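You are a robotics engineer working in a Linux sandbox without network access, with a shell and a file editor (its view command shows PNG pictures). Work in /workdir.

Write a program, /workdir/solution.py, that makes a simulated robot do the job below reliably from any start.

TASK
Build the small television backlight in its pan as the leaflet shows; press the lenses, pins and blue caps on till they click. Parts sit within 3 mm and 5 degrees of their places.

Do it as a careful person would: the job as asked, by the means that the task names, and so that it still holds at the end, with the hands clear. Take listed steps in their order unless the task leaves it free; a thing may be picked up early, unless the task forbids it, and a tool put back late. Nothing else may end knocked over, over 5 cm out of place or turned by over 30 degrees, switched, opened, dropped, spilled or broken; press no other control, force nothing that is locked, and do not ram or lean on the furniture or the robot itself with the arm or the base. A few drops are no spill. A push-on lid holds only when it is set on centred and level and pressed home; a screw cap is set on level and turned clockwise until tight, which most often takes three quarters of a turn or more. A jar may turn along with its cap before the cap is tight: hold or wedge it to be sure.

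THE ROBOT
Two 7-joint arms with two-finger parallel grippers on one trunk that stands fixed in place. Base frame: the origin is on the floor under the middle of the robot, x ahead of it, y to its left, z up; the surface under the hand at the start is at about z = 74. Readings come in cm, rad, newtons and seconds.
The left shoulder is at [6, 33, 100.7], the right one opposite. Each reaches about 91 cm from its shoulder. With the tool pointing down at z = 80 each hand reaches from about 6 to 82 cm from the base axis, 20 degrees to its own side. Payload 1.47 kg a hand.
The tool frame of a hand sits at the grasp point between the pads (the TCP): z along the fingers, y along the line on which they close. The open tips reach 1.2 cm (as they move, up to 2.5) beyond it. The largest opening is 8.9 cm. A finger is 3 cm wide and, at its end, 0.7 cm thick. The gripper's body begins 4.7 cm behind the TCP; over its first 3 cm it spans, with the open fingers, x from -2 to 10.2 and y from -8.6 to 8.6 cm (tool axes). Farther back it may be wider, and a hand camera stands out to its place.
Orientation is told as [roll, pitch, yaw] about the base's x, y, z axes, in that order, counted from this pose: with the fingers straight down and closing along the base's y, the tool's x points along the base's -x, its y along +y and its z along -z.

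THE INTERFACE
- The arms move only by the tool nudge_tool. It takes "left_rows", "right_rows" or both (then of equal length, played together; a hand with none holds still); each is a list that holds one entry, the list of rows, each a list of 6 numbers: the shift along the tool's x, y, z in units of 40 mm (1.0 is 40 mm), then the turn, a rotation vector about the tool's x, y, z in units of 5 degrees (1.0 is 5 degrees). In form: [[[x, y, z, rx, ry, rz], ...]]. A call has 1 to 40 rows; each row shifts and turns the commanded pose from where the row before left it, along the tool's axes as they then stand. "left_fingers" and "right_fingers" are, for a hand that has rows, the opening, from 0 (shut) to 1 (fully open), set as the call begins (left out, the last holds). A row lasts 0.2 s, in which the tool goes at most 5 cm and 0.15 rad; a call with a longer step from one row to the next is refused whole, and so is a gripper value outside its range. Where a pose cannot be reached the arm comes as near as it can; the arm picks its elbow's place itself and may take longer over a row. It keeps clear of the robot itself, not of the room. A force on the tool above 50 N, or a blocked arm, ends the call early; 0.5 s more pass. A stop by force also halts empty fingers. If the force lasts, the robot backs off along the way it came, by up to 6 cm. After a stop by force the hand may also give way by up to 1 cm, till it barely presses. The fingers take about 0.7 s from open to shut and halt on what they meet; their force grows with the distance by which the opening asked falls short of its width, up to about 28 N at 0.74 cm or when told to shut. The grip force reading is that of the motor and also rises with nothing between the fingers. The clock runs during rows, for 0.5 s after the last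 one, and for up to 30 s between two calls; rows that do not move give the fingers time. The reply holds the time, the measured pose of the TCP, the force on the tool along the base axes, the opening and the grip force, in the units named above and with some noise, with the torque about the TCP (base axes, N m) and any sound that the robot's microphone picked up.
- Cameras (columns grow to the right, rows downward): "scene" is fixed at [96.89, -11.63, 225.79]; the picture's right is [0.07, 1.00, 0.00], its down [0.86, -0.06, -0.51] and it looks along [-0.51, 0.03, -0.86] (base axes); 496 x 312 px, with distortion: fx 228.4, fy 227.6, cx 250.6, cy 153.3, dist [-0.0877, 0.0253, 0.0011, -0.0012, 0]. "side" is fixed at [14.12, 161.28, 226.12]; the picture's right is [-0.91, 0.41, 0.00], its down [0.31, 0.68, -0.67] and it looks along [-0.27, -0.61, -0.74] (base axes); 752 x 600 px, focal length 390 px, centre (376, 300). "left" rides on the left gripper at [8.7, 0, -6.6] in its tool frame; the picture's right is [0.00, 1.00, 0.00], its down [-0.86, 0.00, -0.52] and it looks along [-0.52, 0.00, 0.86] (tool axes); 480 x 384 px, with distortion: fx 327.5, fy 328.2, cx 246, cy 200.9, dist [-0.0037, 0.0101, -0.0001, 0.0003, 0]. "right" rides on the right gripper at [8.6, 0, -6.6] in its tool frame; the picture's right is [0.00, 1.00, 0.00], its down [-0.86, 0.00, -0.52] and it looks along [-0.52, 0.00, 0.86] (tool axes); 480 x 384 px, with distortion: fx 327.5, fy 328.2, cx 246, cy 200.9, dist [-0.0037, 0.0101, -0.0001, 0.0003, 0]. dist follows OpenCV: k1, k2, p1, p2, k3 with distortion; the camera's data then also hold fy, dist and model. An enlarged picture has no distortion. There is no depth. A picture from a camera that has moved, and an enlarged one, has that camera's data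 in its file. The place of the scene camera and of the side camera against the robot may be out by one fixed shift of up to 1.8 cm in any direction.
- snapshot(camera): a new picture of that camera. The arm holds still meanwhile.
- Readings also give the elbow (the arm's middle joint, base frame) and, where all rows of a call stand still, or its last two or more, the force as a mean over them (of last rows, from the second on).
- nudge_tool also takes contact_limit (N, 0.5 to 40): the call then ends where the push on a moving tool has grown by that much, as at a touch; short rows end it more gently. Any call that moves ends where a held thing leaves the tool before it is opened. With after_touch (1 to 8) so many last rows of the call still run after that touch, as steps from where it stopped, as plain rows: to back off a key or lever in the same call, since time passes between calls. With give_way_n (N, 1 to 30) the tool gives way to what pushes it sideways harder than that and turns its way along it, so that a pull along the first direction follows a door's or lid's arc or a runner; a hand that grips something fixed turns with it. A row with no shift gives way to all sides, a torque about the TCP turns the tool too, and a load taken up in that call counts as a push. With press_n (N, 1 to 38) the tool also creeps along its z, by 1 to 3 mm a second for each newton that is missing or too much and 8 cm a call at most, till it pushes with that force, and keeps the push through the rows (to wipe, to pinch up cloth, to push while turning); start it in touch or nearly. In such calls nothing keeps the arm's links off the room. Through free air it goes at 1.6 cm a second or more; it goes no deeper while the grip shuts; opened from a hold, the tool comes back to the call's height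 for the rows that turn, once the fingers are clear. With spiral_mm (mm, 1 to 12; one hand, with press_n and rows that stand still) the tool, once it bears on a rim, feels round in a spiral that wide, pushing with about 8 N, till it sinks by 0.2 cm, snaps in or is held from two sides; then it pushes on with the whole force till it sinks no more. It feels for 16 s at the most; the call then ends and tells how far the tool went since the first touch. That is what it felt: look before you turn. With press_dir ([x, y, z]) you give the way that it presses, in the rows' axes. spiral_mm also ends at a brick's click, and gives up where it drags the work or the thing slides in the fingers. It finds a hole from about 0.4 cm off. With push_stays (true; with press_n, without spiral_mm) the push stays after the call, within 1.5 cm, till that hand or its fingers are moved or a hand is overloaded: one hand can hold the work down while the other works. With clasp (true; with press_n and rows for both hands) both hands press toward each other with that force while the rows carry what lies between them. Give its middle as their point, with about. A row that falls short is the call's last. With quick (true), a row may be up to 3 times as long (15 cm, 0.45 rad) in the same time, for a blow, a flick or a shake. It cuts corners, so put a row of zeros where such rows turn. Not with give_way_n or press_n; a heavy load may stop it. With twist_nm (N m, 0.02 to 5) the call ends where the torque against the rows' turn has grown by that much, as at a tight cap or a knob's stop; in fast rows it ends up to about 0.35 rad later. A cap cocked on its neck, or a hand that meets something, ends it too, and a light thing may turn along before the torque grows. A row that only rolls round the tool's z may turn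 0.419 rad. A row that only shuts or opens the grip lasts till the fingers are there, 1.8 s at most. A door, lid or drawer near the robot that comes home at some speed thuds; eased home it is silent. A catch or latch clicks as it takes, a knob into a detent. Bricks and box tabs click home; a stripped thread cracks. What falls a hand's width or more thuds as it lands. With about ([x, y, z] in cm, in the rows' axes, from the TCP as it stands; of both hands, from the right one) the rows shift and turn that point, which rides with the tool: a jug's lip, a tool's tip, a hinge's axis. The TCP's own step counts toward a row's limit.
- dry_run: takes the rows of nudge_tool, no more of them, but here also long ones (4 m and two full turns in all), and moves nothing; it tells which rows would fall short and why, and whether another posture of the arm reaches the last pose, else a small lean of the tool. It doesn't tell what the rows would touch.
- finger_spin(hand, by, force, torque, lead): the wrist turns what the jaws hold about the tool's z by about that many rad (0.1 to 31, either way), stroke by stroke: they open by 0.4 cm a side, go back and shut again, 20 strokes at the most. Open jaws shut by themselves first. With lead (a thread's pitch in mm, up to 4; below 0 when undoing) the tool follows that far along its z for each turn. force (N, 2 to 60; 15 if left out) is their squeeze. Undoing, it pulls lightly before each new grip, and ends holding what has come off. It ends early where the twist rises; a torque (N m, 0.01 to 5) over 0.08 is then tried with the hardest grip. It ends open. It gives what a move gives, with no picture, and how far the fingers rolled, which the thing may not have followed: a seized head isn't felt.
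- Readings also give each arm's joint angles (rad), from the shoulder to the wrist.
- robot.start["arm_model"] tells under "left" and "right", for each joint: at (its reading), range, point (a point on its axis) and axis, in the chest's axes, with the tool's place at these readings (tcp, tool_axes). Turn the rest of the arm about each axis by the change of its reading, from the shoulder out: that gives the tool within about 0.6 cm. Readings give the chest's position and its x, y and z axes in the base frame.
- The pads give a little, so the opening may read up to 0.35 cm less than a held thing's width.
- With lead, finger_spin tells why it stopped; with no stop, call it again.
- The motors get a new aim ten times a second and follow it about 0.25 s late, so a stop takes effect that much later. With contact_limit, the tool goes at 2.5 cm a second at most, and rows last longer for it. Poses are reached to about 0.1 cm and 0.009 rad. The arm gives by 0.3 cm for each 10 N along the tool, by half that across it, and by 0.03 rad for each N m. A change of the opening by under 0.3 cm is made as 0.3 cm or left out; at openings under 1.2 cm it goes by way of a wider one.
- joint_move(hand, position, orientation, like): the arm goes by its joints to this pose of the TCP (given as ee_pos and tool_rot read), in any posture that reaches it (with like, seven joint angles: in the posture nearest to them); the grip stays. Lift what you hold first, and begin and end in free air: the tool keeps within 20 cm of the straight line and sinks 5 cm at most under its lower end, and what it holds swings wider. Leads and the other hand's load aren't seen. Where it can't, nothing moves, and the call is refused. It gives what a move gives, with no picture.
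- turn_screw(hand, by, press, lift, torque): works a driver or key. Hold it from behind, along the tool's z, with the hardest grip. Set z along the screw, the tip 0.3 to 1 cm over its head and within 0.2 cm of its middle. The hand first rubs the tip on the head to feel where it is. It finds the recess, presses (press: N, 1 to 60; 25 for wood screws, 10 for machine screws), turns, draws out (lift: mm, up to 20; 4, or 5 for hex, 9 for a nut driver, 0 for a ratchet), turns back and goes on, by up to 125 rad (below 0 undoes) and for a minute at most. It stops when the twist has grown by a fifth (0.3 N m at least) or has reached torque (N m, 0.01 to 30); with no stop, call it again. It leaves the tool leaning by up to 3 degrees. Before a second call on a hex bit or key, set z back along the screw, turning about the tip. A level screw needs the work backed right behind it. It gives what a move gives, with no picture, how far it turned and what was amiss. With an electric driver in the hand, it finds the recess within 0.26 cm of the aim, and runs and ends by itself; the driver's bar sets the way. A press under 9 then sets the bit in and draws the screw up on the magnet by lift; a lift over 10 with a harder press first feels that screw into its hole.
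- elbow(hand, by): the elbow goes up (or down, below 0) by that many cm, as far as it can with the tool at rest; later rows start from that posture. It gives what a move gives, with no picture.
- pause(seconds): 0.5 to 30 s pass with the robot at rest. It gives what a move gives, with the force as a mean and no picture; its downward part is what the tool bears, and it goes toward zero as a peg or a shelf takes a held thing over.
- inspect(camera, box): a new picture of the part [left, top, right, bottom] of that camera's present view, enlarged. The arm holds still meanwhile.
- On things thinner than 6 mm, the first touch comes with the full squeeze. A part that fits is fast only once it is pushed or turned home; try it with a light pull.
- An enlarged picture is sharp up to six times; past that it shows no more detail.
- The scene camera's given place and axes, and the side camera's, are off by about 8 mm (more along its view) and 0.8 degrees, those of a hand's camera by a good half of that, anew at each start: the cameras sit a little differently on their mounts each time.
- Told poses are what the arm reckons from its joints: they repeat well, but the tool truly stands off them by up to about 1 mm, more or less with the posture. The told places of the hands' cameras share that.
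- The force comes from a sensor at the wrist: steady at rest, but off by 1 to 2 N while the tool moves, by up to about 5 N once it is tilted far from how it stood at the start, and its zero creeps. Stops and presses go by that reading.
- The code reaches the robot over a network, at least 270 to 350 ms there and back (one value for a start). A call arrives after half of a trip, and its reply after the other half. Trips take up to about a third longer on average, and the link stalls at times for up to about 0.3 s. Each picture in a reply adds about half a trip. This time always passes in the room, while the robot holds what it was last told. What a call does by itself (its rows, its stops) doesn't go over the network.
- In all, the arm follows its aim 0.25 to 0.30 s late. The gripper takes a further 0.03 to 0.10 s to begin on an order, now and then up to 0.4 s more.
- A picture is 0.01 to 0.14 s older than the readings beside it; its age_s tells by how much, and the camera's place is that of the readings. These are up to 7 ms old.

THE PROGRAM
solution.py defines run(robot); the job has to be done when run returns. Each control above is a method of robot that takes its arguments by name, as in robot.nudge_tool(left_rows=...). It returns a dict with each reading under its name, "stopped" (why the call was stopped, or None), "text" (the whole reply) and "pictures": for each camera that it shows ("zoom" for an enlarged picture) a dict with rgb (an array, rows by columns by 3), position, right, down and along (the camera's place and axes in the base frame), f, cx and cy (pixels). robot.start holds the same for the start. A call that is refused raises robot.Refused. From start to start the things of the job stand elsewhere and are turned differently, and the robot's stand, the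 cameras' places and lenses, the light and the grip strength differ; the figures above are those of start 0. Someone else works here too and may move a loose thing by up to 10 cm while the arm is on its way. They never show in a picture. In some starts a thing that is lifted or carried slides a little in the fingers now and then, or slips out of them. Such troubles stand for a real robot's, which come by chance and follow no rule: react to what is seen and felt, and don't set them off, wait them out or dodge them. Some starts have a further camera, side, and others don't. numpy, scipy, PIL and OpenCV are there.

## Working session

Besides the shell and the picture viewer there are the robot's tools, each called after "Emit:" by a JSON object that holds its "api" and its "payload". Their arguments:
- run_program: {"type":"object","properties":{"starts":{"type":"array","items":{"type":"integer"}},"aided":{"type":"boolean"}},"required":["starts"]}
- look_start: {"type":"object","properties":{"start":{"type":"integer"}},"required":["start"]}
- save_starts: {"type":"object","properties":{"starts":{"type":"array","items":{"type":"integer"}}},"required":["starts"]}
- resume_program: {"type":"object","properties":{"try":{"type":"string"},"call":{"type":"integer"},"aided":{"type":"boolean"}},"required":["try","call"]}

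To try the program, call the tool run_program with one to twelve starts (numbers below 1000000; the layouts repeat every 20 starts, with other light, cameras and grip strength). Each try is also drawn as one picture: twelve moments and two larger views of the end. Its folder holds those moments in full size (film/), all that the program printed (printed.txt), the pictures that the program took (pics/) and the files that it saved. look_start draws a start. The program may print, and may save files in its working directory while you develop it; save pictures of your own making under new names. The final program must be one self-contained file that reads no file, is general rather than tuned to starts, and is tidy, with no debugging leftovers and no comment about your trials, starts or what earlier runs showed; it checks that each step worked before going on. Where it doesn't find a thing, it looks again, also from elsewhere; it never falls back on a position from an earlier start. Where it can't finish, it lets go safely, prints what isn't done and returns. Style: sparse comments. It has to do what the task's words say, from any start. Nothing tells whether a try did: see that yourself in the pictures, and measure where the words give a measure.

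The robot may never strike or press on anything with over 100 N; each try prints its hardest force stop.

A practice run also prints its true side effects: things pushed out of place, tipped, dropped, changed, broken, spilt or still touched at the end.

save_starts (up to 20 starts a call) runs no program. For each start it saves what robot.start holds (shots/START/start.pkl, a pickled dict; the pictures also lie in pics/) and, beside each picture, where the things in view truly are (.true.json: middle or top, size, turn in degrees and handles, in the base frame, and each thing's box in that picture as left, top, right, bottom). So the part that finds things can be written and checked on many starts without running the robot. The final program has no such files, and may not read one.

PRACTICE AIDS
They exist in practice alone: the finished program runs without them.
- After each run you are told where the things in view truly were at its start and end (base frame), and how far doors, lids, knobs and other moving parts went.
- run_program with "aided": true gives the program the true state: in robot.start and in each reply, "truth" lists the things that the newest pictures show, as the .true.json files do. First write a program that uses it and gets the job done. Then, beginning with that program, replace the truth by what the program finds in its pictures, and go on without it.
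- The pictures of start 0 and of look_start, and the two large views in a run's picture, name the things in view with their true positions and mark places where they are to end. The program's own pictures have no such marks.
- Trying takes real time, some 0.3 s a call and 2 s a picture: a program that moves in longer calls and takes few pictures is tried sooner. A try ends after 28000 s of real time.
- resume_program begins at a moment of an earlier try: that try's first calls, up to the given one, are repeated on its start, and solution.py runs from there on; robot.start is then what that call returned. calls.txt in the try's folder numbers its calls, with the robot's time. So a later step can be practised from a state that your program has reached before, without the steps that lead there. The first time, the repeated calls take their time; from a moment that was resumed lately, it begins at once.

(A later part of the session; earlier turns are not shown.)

```bash
cd /workdir && ls && wc -l src/*.py && cat mk.sh build.sh && cat src/10_geometry.py src/20_view.py src/22_edges.py
```

```text
alltruth.txt
build.sh
dev
mk.sh
mont.py
out
pics
probe_base.py
runs
short.sh
shots
show.sh
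solution.py
src
start0
tailx.sh
   115 src/10_geometry.py
    60 src/20_view.py
   182 src/22_edges.py
   117 src/24_parts.py
    56 src/25_heights.py
   325 src/26_survey.py
   114 src/28_bench.py
   268 src/30_hand.py
   391 src/34_grasps.py
   119 src/40_moves.py
   165 src/42_measure.py
   354 src/44_job.py
  2266 total
#!/bin/bash
# mk.sh "only kinds" [resume state file] ["lens=2,pin=1,p=.4" injected drops] : dev build
cd /workdir; echo "ONLY = '$1'; RESUME = '$2'; DROPS.update(dict($3))" > /tmp/cfg.py; ./build.sh dev/p_dev.py /tmp/cfg.py ${@:4}
#!/bin/bash
# build.sh [extra files]: concatenates src/*.py (or only those below 40 when extras are given) into solution.py
cd /workdir
python3 - "$@" <<'PY'
import sys,glob
fs=sorted(glob.glob('src/*.py'))
out='\n\n\n'.join(open(f).read().strip('\n') for f in fs+sys.argv[1:])+'\n'
compile(out,'solution.py','exec'); open('solution.py','w').write(out); print(len(out.split('\n')),'lines')
PY
"""Builds the small television backlight: strips, lenses, reflector, pins, diffuser, frame, caps."""
import copy
import functools
import itertools

import cv2
import numpy as np
from scipy.optimize import least_squares
from scipy.spatial.transform import Rotation

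UP = np.array([0.0, 0.0, 1.0])
EX, EY = np.array([1.0, 0.0, 0.0]), np.array([0.0, 1.0, 0.0])


def vec(*a):
    return np.array(a, float)


def unit(v):
    return v / (np.linalg.norm(v, axis=-1, keepdims=True) + 1e-12)


def norm(v):
    return float(np.linalg.norm(v))


def turn(rotvec):
    return cv2.Rodrigues(np.asarray(rotvec, float))[0]


def rotvec_of(rot):
    return Rotation.from_matrix(rot).as_rotvec()


def rot_x(deg):
    return turn(EX * np.radians(deg))


def rot_y(deg):
    return turn(EY * np.radians(deg))


def rot_z(deg):
    return turn(UP * np.radians(deg))


def wrap(deg, period=360.0):
    return (deg + period / 2) % period - period / 2


def heading(v):
    return float(np.degrees(np.arctan2(v[1], v[0])))


def angle(a, b):
    return float(np.degrees(np.arccos(np.clip(unit(a) @ unit(b), -1, 1))))


def flat(v):
    return vec(v[0], v[1], 0.0)


def aim(az, tilt=0.0, roll=0.0):
    """Tool axes with the camera side facing azimuth az; a positive tilt raises that side."""
    return rot_z(az) @ np.diag([1.0, -1.0, -1.0]) @ rot_y(tilt) @ rot_x(roll)


def upright(axis):
    """The smallest rotation that takes z to axis."""
    k = np.cross(UP, axis)
    if norm(k) < 1e-6:
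        return np.eye(3) if axis[2] > 0 else rot_x(180)
    return turn(unit(k) * np.radians(angle(UP, axis)))


class Pose:
    score = 1.0

    def __init__(self, p=(0, 0, 0), rot=None):
        self.p = np.array(p, float)
        self.R = np.eye(3) if rot is None else np.array(rot, float)

    def __call__(self, points):
        return np.asarray(points, float) @ self.R.T + self.p

    def __matmul__(self, other):
        return Pose(self(other.p), self.R @ other.R)

    def inv(self):
        return Pose(-self.R.T @ self.p, self.R.T)

    def shifted(self, d):
        return Pose(self.p + d, self.R)

    def stepped(self, x):
        return Pose(self.p + x[:3], turn(x[3:6]) @ self.R)

    @property
    def yaw(self):
        return heading(self.R[:, 0])

    @property
    def axis(self):
        return self.R[:, 2]


def lying(x, y, z, yaw=0.0):
    return Pose((x, y, z), rot_z(yaw))


def box_points(low, high, step):
    """Points on the faces of a box."""
    axes = [np.linspace(a, b, max(2, int(np.ceil((b - a) / step)) + 1)) for a, b in zip(low, high)]
    grid = np.stack(np.meshgrid(*axes, indexing="ij"), -1).reshape(-1, 3)
    return grid[np.any(np.isclose(grid, low) | np.isclose(grid, high), axis=1)]
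class View:
    """A picture with its camera; pose maps camera axes (right, down, along) to the base frame."""

    def __init__(self, pic, fix=None):
        self.rgb = np.ascontiguousarray(pic["rgb"][..., :3])
        self.f = vec(pic["f"], pic.get("fy") or pic["f"])
        self.c = vec(pic["cx"], pic["cy"]) - 0.5
        dist = pic.get("dist")
        self.dist = np.zeros(5) if dist is None else np.array(dist, float)
        axes = np.array([pic["right"], pic["down"], pic["along"]], float).T
        self.told = Pose(pic["position"], Rotation.from_matrix(axes).as_matrix())
        self.pose = self.told if fix is None else self.told @ fix
        self.size = vec(self.rgb.shape[1], self.rgb.shape[0])
        self.hidden = np.zeros(self.rgb.shape[:2], np.uint8)
        self.blurs = {}

    def pixels(self, q):
        xy = q[..., :2] / np.maximum(q[..., 2:], 1e-3)
        if self.dist.any():
            k1, k2, p1, p2, _ = self.dist
            x, y = xy[..., 0], xy[..., 1]
            r2 = np.minimum(x * x + y * y, 2.0)
            radial = 1 + k1 * r2 + k2 * r2 * r2
            xy = np.stack([x * radial + 2 * p1 * x * y + p2 * (r2 + 2 * x * x),
                           y * radial + p1 * (r2 + 2 * y * y) + 2 * p2 * x * y], -1)
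        return xy * self.f + self.c

    def project(self, points):
        return self.pixels((np.asarray(points, float) - self.pose.p) @ self.pose.R)

    def rays(self, uv):
        uv = np.asarray(uv, float)
        q = np.concatenate([(uv - self.c) / self.f, np.ones(uv.shape[:-1] + (1,))], -1)
        for _ in range(3 if self.dist.any() else 0):
            q[..., :2] += (uv - self.pixels(q)) / self.f
        return unit(q @ self.pose.R.T)

    def at_height(self, uv, z):
        d = self.rays(uv)
        return self.pose.p + d * ((z - self.pose.p[2]) / np.minimum(d[..., 2:], -1e-3))

    def holds(self, uv, margin=0.0):
        inside = np.all((uv >= margin) & (uv <= self.size - 1 - margin), axis=-1)
        k = np.clip(np.round(uv), 0, self.size - 1).astype(int)
        return inside & (self.hidden[k[..., 1], k[..., 0]] == 0)

    def cover(self, points):
        """Leaves out what lies behind the hull of these points."""
        uv = np.round(np.clip(self.project(points), -9e3, 9e3)).astype(np.int32)
        cv2.fillConvexPoly(self.hidden, cv2.convexHull(uv), 1)

    def sample(self, uv, blur=0.0):
        blur = round(blur, 1)
        if blur not in self.blurs:
            image = self.rgb.astype(np.float32)
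            self.blurs[blur] = cv2.GaussianBlur(image, (0, 0), blur) if blur else image
        uv = np.clip(uv, -5, 2000).astype(np.float32)
        grid = uv.reshape(len(uv), -1, 2)
        out = cv2.remap(self.blurs[blur], grid, None, cv2.INTER_LINEAR, borderMode=cv2.BORDER_REPLICATE)
        return out.reshape(uv.shape[:-1] + (3,))
# An edge sample is a row: point, tangent, side (1 where brighter on the left, seen from above;
# -1 where darker; 0 where either) and the way it has to face to be seen.
def line(a, b, side=1, facing=(0, 0, 0), step=0.3):
    a, b = np.array(a, float), np.array(b, float)
    n = max(2, int(round(norm(b - a) / step)))
    points = a + (b - a) * ((np.arange(n) + 0.5) / n)[:, None]
    return np.hstack([points, np.tile(np.r_[unit(b - a), side, facing], (n, 1))])


def loop(corners, z, side=1, step=0.3):
    pairs = zip(corners, list(corners[1:]) + [corners[0]])
    return np.vstack([line((*a, z), (*b, z), side, step=step) for a, b in pairs])


def oblong(a, b, x=0.0, y=0.0):
    return [(x - a, y - b), (x + a, y - b), (x + a, y + b), (x - a, y + b)]


def ring(x, y, z, r, side=1, n=16):
    a = np.arange(n) * 2 * np.pi / n
    c, s, o = np.cos(a), np.sin(a), np.zeros(n)
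    return np.c_[x + r * c, y + r * s, o + z, -s, c, o, o + side, o, o, o]


class Shape:
    def __init__(self, *parts):
        self.rows = np.vstack(parts)

    def edges(self, eye):
        return self.rows[np.sum((eye - self.rows[:, :3]) * self.rows[:, 7:], axis=1) >= 0]


class Trace:
    """The contrast across each edge sample of a shape as seen in one view."""

    def __init__(self, view, rel, shape, reach):
        rows = shape.edges(rel.inv().p)
        q = rel(rows[:, :3])
        uv = view.pixels(q)
        keep = view.holds(uv, 2) & (q[:, 2] > 2)
        self.view, self.total = view, len(rows)
        self.rows, self.uv, q = rows[keep], uv[keep], q[keep]
        self.count = len(self.rows)
        if not self.count:
            return
        along = unit(view.pixels(q + 0.01 * self.rows[:, 3:6] @ rel.R.T) - self.uv)
        self.normal = np.c_[along[:, 1], -along[:, 0]]
        self.scale = view.f[0] / np.median(q[:, 2])
        self.step = max(0.5, reach * self.scale / 16)
        half = int(max(reach * self.scale, 2.0) / self.step) + 2
        self.offsets = np.arange(-half + 1, half) * self.step
        blur = max(0.7, 0.8 * self.step, view.f[0] / 1300)
        across = np.arange(-half, half + 1)[None, :, None] * self.step * self.normal[:, None]
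        profile = sum(view.sample(self.uv[:, None] + across + k * blur * along[:, None], blur)
                      for k in (-1.5, 0, 1.5)) / 3
        slope = (profile[:, 2:] - profile[:, :-2]) * (1.25 * np.hypot(blur, 0.7) / self.step)
        side = self.rows[:, 6:7]
        self.contrast = np.where(side == 0, np.sqrt(np.mean(slope ** 2, axis=2)),
                                 np.maximum(side * (slope @ vec(0.5, 0.35, 0.15)), 0))
        g = np.pad(self.contrast, ((0, 0), (1, 1)), constant_values=1e3)
        before, here, after = g[:, :-2], g[:, 1:-1], g[:, 2:]
        peak = (here > before) & (here >= after)
        bend = np.where(peak, before - 2 * here + after, -1.0)
        self.at = self.offsets + peak * self.step * 0.5 * (before - after) / bend
        self.strength = peak * here ** 2 / (here ** 2 + 12.0 ** 2) * (here / (here.max(1, keepdims=True) + 1e-6)) ** 0.3

    def shift(self, rel):
        return np.sum((self.view.pixels(rel(self.rows[:, :3])) - self.uv) * self.normal, axis=1)

    def nearest(self, shift, width):
        miss = self.at - shift[:, None]
        pull = self.strength * np.exp(-0.5 * (miss / width) ** 2)
        k = np.arange(self.count), pull.argmax(1)
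        return miss[k], pull[k]

    def votes(self, shifts, width):
        near = np.exp(-0.5 * ((self.offsets[:, None] - self.offsets) / width) ** 2)
        field = (self.strength[:, :, None] * near).max(1)
        k = np.round((shifts - self.offsets[0]) / self.step).astype(int)
        inside = (k >= 0) & (k < len(self.offsets))
        return np.sum(inside * field[np.arange(self.count)[:, None], np.clip(k, 0, len(self.offsets) - 1)], axis=0)


def align(scene, spread, reaches, tries=0):
    """Finds the x that lays the shapes of scene(x), a list of (view, shape-to-camera pose, shape), on their edges."""
    spread = np.array(spread, float)
    free = np.flatnonzero(spread)
    x, cover = np.zeros(len(spread)), np.diag(spread[free] ** 2)
    rng = np.random.default_rng(0)
    for level, reach in enumerate(reaches):
        traces = [Trace(view, rel, shape, reach) for view, rel, shape in scene(x)]
        used = [k for k, t in enumerate(traces) if t.count]
        if not used:
            return x, traces, spread
        nudged = [scene(x + 1e-3 * spread[j] * np.eye(len(x))[j]) for j in free]
        slopes = {k: np.stack([traces[k].shift(s[k][1]) for s in nudged], 1) / (1e-3 * spread[free]) for k in used}
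        step, widths = np.zeros(len(free)), (0.5, 0.35, 0.25, 0.25)
        prior = 1 / spread[free] ** 2
        if tries and level < max(1, len(reaches) - 1):
            moves = np.vstack([slopes[k] / (0.6 * reach * traces[k].scale) for k in used])
            scatter = np.linalg.cholesky(np.linalg.inv(moves.T @ moves * len(free) / len(moves) + np.diag(prior)))
            best = step[:, None]
            for shrink in (1.0, 0.5, 0.25):
                trials = np.hstack([best, np.repeat(best, tries // best.shape[1], 1)])
                trials[:, best.shape[1]:] += shrink * scatter @ rng.normal(size=trials[:, best.shape[1]:].shape)
                votes = sum(traces[k].votes(slopes[k] @ trials, max(1.0, (0.07 + 0.1 * shrink) * reach * traces[k].scale))
                            for k in used)
                best = trials[:, np.argsort(-votes * np.exp(-0.01 * prior @ (x[free, None] + trials) ** 2))[:6]]
            step, widths = best[:, 0], (0.2, 0.15, 0.12)
        for width in widths:
            info = np.diag(prior)
            pull = -info @ (x[free] + step)
            for k in used:
                t, slope = traces[k], slopes[k]
                miss, weight = t.nearest(slope @ step, max(0.8, width * reach * t.scale))
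                weight = weight / max(0.7, 0.02 * t.scale, 0.1 * reach * t.scale) ** 2
                info += slope.T @ (slope * weight[:, None])
                pull += slope.T @ (weight * miss)
            cover = np.linalg.inv(info)
            step = step + cover @ pull
        x[free] += step
    error = np.zeros(len(x))
    error[free] = np.sqrt(np.diag(cover))
    return x, [Trace(view, rel, shape, 0.12) for view, rel, shape in scene(x)], error


def support(traces):
    """The share of the edge samples in view that lie on an edge, and the share that is in view."""
    hits = sum(t.nearest(np.zeros(t.count), max(0.9, 0.035 * t.scale))[1].sum() for t in traces if t.count)
    count = sum(t.count for t in traces)
    return hits / max(count, 1), max([t.count / max(t.total, 1) for t in traces], default=0.0)


def fit(views, shape, pose, spread, reaches=(0.5, 0.2, 0.1), tries=600, axes=Pose()):
    """The pose, told in these axes, near the given one that suits the views; spread is its leeway in cm and degrees."""
    spread = np.r_[spread[:3], np.radians(spread[3:])]
    eyes = [v.pose.inv() @ axes for v in views]
    x, traces, error = align(lambda x: [(v, e @ pose.stepped(x), shape) for v, e in zip(views, eyes)],
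                             spread, reaches, tries)
    found = pose.stepped(x)
    found.score, found.seen = support(traces)
    found.error = np.r_[error[:3], np.degrees(error[3:])]
    return found


class Revolved:
    """A round part; its profile lists (radius, height) from the bottom up. Of a plain one only the outline counts."""

    def __init__(self, profile, plain):
        self.r, self.z = np.array(profile, float).T
        self.steps = np.arange(-2.19 if plain else 0.03, 2.2, 0.06)
        self.rows = np.vstack([ring(0, 0, z, r, 0, max(10, int(56 * r))) for r, z in profile])

    def inside(self, points):
        z = points[..., 2]
        limit = np.interp(z, self.z + 1e-4 * np.arange(len(self.z)), self.r) - 0.012
        return (np.hypot(points[..., 0], points[..., 1]) < limit) & (z > self.z[0] + 0.01) & (z < self.z[-1] - 0.01)

    def edges(self, eye):
        rows = [self.rows]
        for r0, r1, z0, z1 in zip(self.r, self.r[1:], self.z, self.z[1:]):
            if z1 - z0 < 0.14:
                continue
            c = (r0 + (r1 - r0) / (z1 - z0) * (eye[2] - z0)) / (np.hypot(eye[0], eye[1]) + 1e-6)
            for a in np.arctan2(eye[1], eye[0]) + np.arccos(c) * vec(-1, 1) if abs(c) < 1 else ():
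                out = vec(np.cos(a), np.sin(a), 0)
                rows.append(line(r0 * out + z0 * UP, r1 * out + z1 * UP, 0, step=0.1))
        rows = np.vstack(rows)
        ahead = rows[:, None, :3] + unit(eye - rows[:, :3])[:, None] * self.steps[:, None]
        return rows[~self.inside(ahead).any(1)]


class Clear(Revolved):
    """A round part that shows rings (radius, height, side) through itself: some from above, others from below."""

    def __init__(self, profile, above, below):
        super().__init__(profile, True)
        self.above, self.below = [np.vstack([ring(0, 0, z, r, side, 32) for r, z, side in rings]) for rings in (above, below)]

    def edges(self, eye):
        rise = unit(eye)[2]
        return np.vstack([super().edges(eye)] + [rings for rings, way in ((self.above, 1), (self.below, -1)) if way * rise > 0.4])
```

```bash
cd /workdir && cat src/24_parts.py src/25_heights.py
```

```text
FLOOR, BED, SOCKET, RIM, POST_TOP = 0.3, 0.55, 0.8, 2.7, 4.7
BEDS = (-6.4, 0.0, 6.4)
LEDS = [(u, v) for u in BEDS for v in (-2.7, 2.7)]
PEGS = [(u, v) for u in BEDS for v in (-4.5, 4.5)]
SOCKETS = [(-3.2, 0.0), (3.2, 0.0)]
POSTS = [(u, v) for u in (-10.6, 10.6) for v in (-6.6, 6.6)]
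STANDS = [(u, v) for u in (-10.0, -6.0, -2.0) for v in (-2.5, 2.5)]


def slab(a, b, z, x=0.0, y=0.0):
    """Points that cover a level oblong."""
    u, v = np.meshgrid(np.linspace(-a, a, int(a / 0.035) + 2), np.linspace(-b, b, int(b / 0.035) + 2))
    return np.c_[u.ravel() + x, v.ravel() + y, np.zeros(u.size) + z]


@functools.lru_cache(None)
def disc(r, z, x=0.0, y=0.0):
    points = slab(r, r, z)
    return points[np.hypot(points[:, 0], points[:, 1]) <= r] + (x, y, 0)


def border(a, b, width, z):
    points = slab(a, b, z)
    return points[(np.abs(points[:, 0]) >= a - width) | (np.abs(points[:, 1]) >= b - width)]


def spun(profile):
    heights = np.arange(profile[0][1], profile[-1][1] + 0.01, 0.06)
    radii = np.interp(heights, [z + 1e-4 * k for k, (_, z) in enumerate(profile)], [r for r, _ in profile])
    return np.vstack([disc(r + 0.02, z) for r, z in zip(radii, heights)])


def walls(corners, low, high):
    """The outline that upright walls show; what they bound lies to the left of the way round the corners."""
    rows = []
    for a, b in zip(corners, corners[1:] + corners[:1]):
        out = unit(np.cross(vec(*b, 0) - vec(*a, 0), UP))
        rows += [line((*a, high), (*b, high), 0, -out), line((*a, low), (*b, low), 0, out)]
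    return np.vstack(rows)


class Kind:
    """A kind of thing: its edges, points that cover it, and the height at which it is searched for."""

    def __init__(self, name, shape, solid, level=0.0, period=180):
        self.name, self.shape, self.solid, self.level, self.period = name, shape, np.vstack(solid), level, period
        self.hull = box_points(self.solid.min(0) * vec(1, 1, 0) + min(0, self.solid[:, 2].min()) * UP, self.solid.max(0), 99)
        self.middle = self.hull.mean(0)
        self.round = isinstance(shape, Revolved)
        rows = shape.rows[:, :3]
        rows = rows if self.round else np.vstack([rows, self.solid[::max(7, len(self.solid) // 300)]])
        self.underside = rows if self.round else rows * vec(1, 1, 0)
        self.outside = np.vstack([rows, self.underside])


def round_kind(name, profile, plain=False):
    return Kind(name, Revolved(profile, plain), [spun(profile)], profile[-1][1] / 2)


def reflector_solid():
    points = slab(9.87, 5.87, 0)
    inside = np.minimum(9.87 - np.abs(points[:, 0]), 5.87 - np.abs(points[:, 1]))
    points[:, 2] = np.clip(2.0 - 2.05 * inside, 0.1, 1.78)
    return points


def diffuser_outline():
    half = [(-10.3, -7.12), (10.3, -7.12), (10.3, -6.3), (11.12, -6.3), (11.12, -1.22), (13.32, -1.22),
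            (13.32, 1.22), (11.12, 1.22), (11.12, 6.3), (10.3, 6.3)]
    return half + [(-x, -y) for x, y in half]


RIM_EDGES = np.vstack([loop(oblong(11.27, 7.27), RIM - 0.01), loop(oblong(10.01, 6.01), RIM - 0.01, -1)])
BED_EDGES = np.vstack([loop(oblong(0.51, 5.0, u), BED - 0.01) for u in BEDS]
                      + [ring(u, v, SOCKET, 0.21, -1, 8) for u, v in SOCKETS])
PAN = Kind("pan", Shape(RIM_EDGES, BED_EDGES),
           [slab(10, 6, FLOOR), border(11.3, 7.3, 1.3, RIM)] + [slab(0.5, 5.0, BED, u) for u in BEDS]
           + [disc(0.6, SOCKET, *p) for p in SOCKETS] + [disc(0.18, 1.1, *p) for p in PEGS]
           + [disc(0.27, POST_TOP, *p) for p in POSTS], RIM)
STRIP = Kind("strip", Shape(loop(oblong(5.096, 0.896), 0.16, step=0.25),
                            *[ring(u, 0, 0.16, 0.23, -1, 8) for u in (-4.5, 4.5)],
                            *[ring(u, 0, 0.17, 0.21, 0, 8) for u in (-1.2, 1.2)],
                            *[ring(u, 0, 0.2, 0.245, 0, 8) for u in (-2.7, 2.7)]),
             [slab(5.1, 0.9, 0.16), disc(0.25, 0.3, -2.7), disc(0.25, 0.3, 2.7)], 0.8)
REFLECTOR = Kind("reflector", Shape(loop(oblong(9.87, 5.87), 1.77),
                                    *[ring(u, v, 0.11, 1.01, 0, 20) for u, v in LEDS],
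                                    *[ring(u, v, 0.11, 0.35, -1, 8) for u, v in PEGS],
                                    *[ring(u, v, 0.11, 0.31, -1, 8) for u, v in SOCKETS]),
                 [reflector_solid()], 1.77)
DIFFUSER = Kind("diffuser", Shape(loop(diffuser_outline(), 0.15, step=0.25)),
                [slab(11.1, 6.3, 0.2), slab(10.3, 7.1, 0.2), slab(13.3, 1.2, 0.2)], 2.15)
BLOCK = Kind("block under the diffuser", DIFFUSER.shape, [slab(9.5, 5.5, 0.0)])
FRAME = Kind("frame", Shape(walls(oblong(11.4, 7.4), 0.01, 0.88), walls(oblong(9.8, 5.8)[::-1], 0.01, 0.88),
                            *[ring(u, v, 0.88, 0.3, -1, 10) for u, v in POSTS]), [border(11.4, 7.4, 1.6, 0.9)], 0.87)
BOARD = Kind("peg board", Shape(loop(oblong(12.46, 4.97), 0.78), *[ring(2.0, v, 1.1, 0.65, -1, 12) for v in (-2.5, 2.5)],
                                *[ring(u, v, 0.96, 0.2, -1, 5) for u in (6.0, 10.0) for v in (-2.5, 2.5)]),
             [slab(12.5, 5, 0.8)] + [disc(0.65, 1.4, *p) for p in STANDS + [(2.0, -2.5), (2.0, 2.5)]]
             + [disc(0.2, 1.5, u, v) for u in (6.0, 10.0) for v in (-2.5, 2.5)], 0.8, 360)
REST = Kind("strip rest", Shape(loop(oblong(7.96, 4.96), 0.72), *[loop(oblong(7.46, 0.36, 0, v), 1.52) for v in (-4.0, 4.0)]),
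            [slab(8, 5, 0.8)] + [slab(7.5, 0.37, 1.6, 0, v) for v in (-4.0, 4.0)], 0.8)
LENS_PROFILE = [(0.88, 0.0), (0.88, 0.6), (0.72, 0.79)]
LENS = Kind("lens", Clear(LENS_PROFILE, [(0.88, 0.6, 0), (0.88, 0.0, 0), (0.38, 0.03, 1), (0.29, 0.23, 1)],
                          [(0.88, 0.6, 0), (0.88, 0.0, 0), (0.48, 0.85, 1), (0.32, 0.1, 1)]), [spun(LENS_PROFILE)], 0.4)
CAP = round_kind("cap", [(0.65, 0.0), (0.65, 1.08), (0.54, 1.19)], plain=True)
PIN_PROFILE = [(0.096, -0.48), (0.2, -0.33), (0.2, 0.0), (0.7, 0.0), (0.7, 0.13), (0.42, 0.13), (0.42, 1.07),
               (0.39, 1.07), (0.07, 1.72)]
PIN, PIN_HEAD, PIN_FOOT = [round_kind("pin", part) for part in (PIN_PROFILE, PIN_PROFILE[3:], PIN_PROFILE[:5])]
STRIP_FRONT = Shape(STRIP.shape.rows * vec(1, 1, 1, 1, 1, 1, 0, 1, 1, 1))
STRIP_BACK = Shape(STRIP_FRONT.rows[:-32])
OVERTURN = Pose(0.16 * UP, rot_x(180))


def exposed(kind, rot):
    """What shows of a part: an upright pin hangs in a gap by its flange."""
    if kind is PIN and abs(rot[2, 2]) > 0.97:
        return PIN_HEAD if rot[2, 2] > 0 else PIN_FOOT
    return kind
AREA = (vec(30.0, -82.0), vec(100.0, 56.0))
CELL = 0.1


def grid(step, z):
    x, y = np.meshgrid(*[a + step * np.arange(round((b - a) / step)) for a, b in zip(*AREA)], indexing="ij")
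    return np.stack([x, y, np.full_like(x, z)], -1)


def cells(points):
    last = np.round((AREA[1] - AREA[0]) / CELL) - 1
    k = np.clip(np.round((np.asarray(points)[..., :2] - AREA[0]) / CELL), 0, last).astype(int)
    return k[..., 0], k[..., 1]


def swell(field, radius):
    return cv2.dilate(field, cv2.getStructuringElement(cv2.MORPH_ELLIPSE, (2 * int(round(radius / CELL)) + 1,) * 2))


class Thing:
    def __init__(self, kind, pose):
        self.kind, self.pose = kind, pose
        self.seat = None
        self.views, self.missed, self.stops, self.tries = [], [], [], 0
        self.measured = self.cramped = False

    @property
    def middle(self):
        return self.pose(self.kind.middle)


class Heights:
    """How high things stand over each spot of the bench."""

    def __init__(self, ground, things):
        self.z = ground.copy()
        for thing in things:
            points = thing.pose(thing.kind.solid)
            tops = np.maximum(points[:, 2], ground[cells(points)] + 0.08)
            np.maximum.at(self.z, cells(points), tops.astype(np.float32))
        self.close, self.wide = swell(self.z, 0.1), swell(self.z, 0.7)

    def at(self, points):
        return self.z[cells(points)]

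    def gap(self, points, wide=False):
        return float(np.min(points[:, 2] - (self.wide if wide else self.close)[cells(points)]))

    def shade(self, view, table):
        """The pixels of a view that show something standing on the bench."""
        h, w = view.rgb.shape[:2]
        rays = view.rays(np.stack(np.meshgrid(np.arange(0.5, w, 2), np.arange(0.5, h, 2)), -1))
        mask = np.zeros(rays.shape[:2], bool)
        for z in table + vec(0.04, 0.7, 1.2, 1.7, 2.15, 2.65, 3.7, 4.6):
            mask |= self.close[cells(view.pose.p + rays * (z - view.pose.p[2]) / np.minimum(rays[..., 2:], -1e-3))] >= z
        return cv2.resize(cv2.dilate(mask.astype(np.uint8), np.ones((2, 2), np.uint8)), (w, h)) > 0
```

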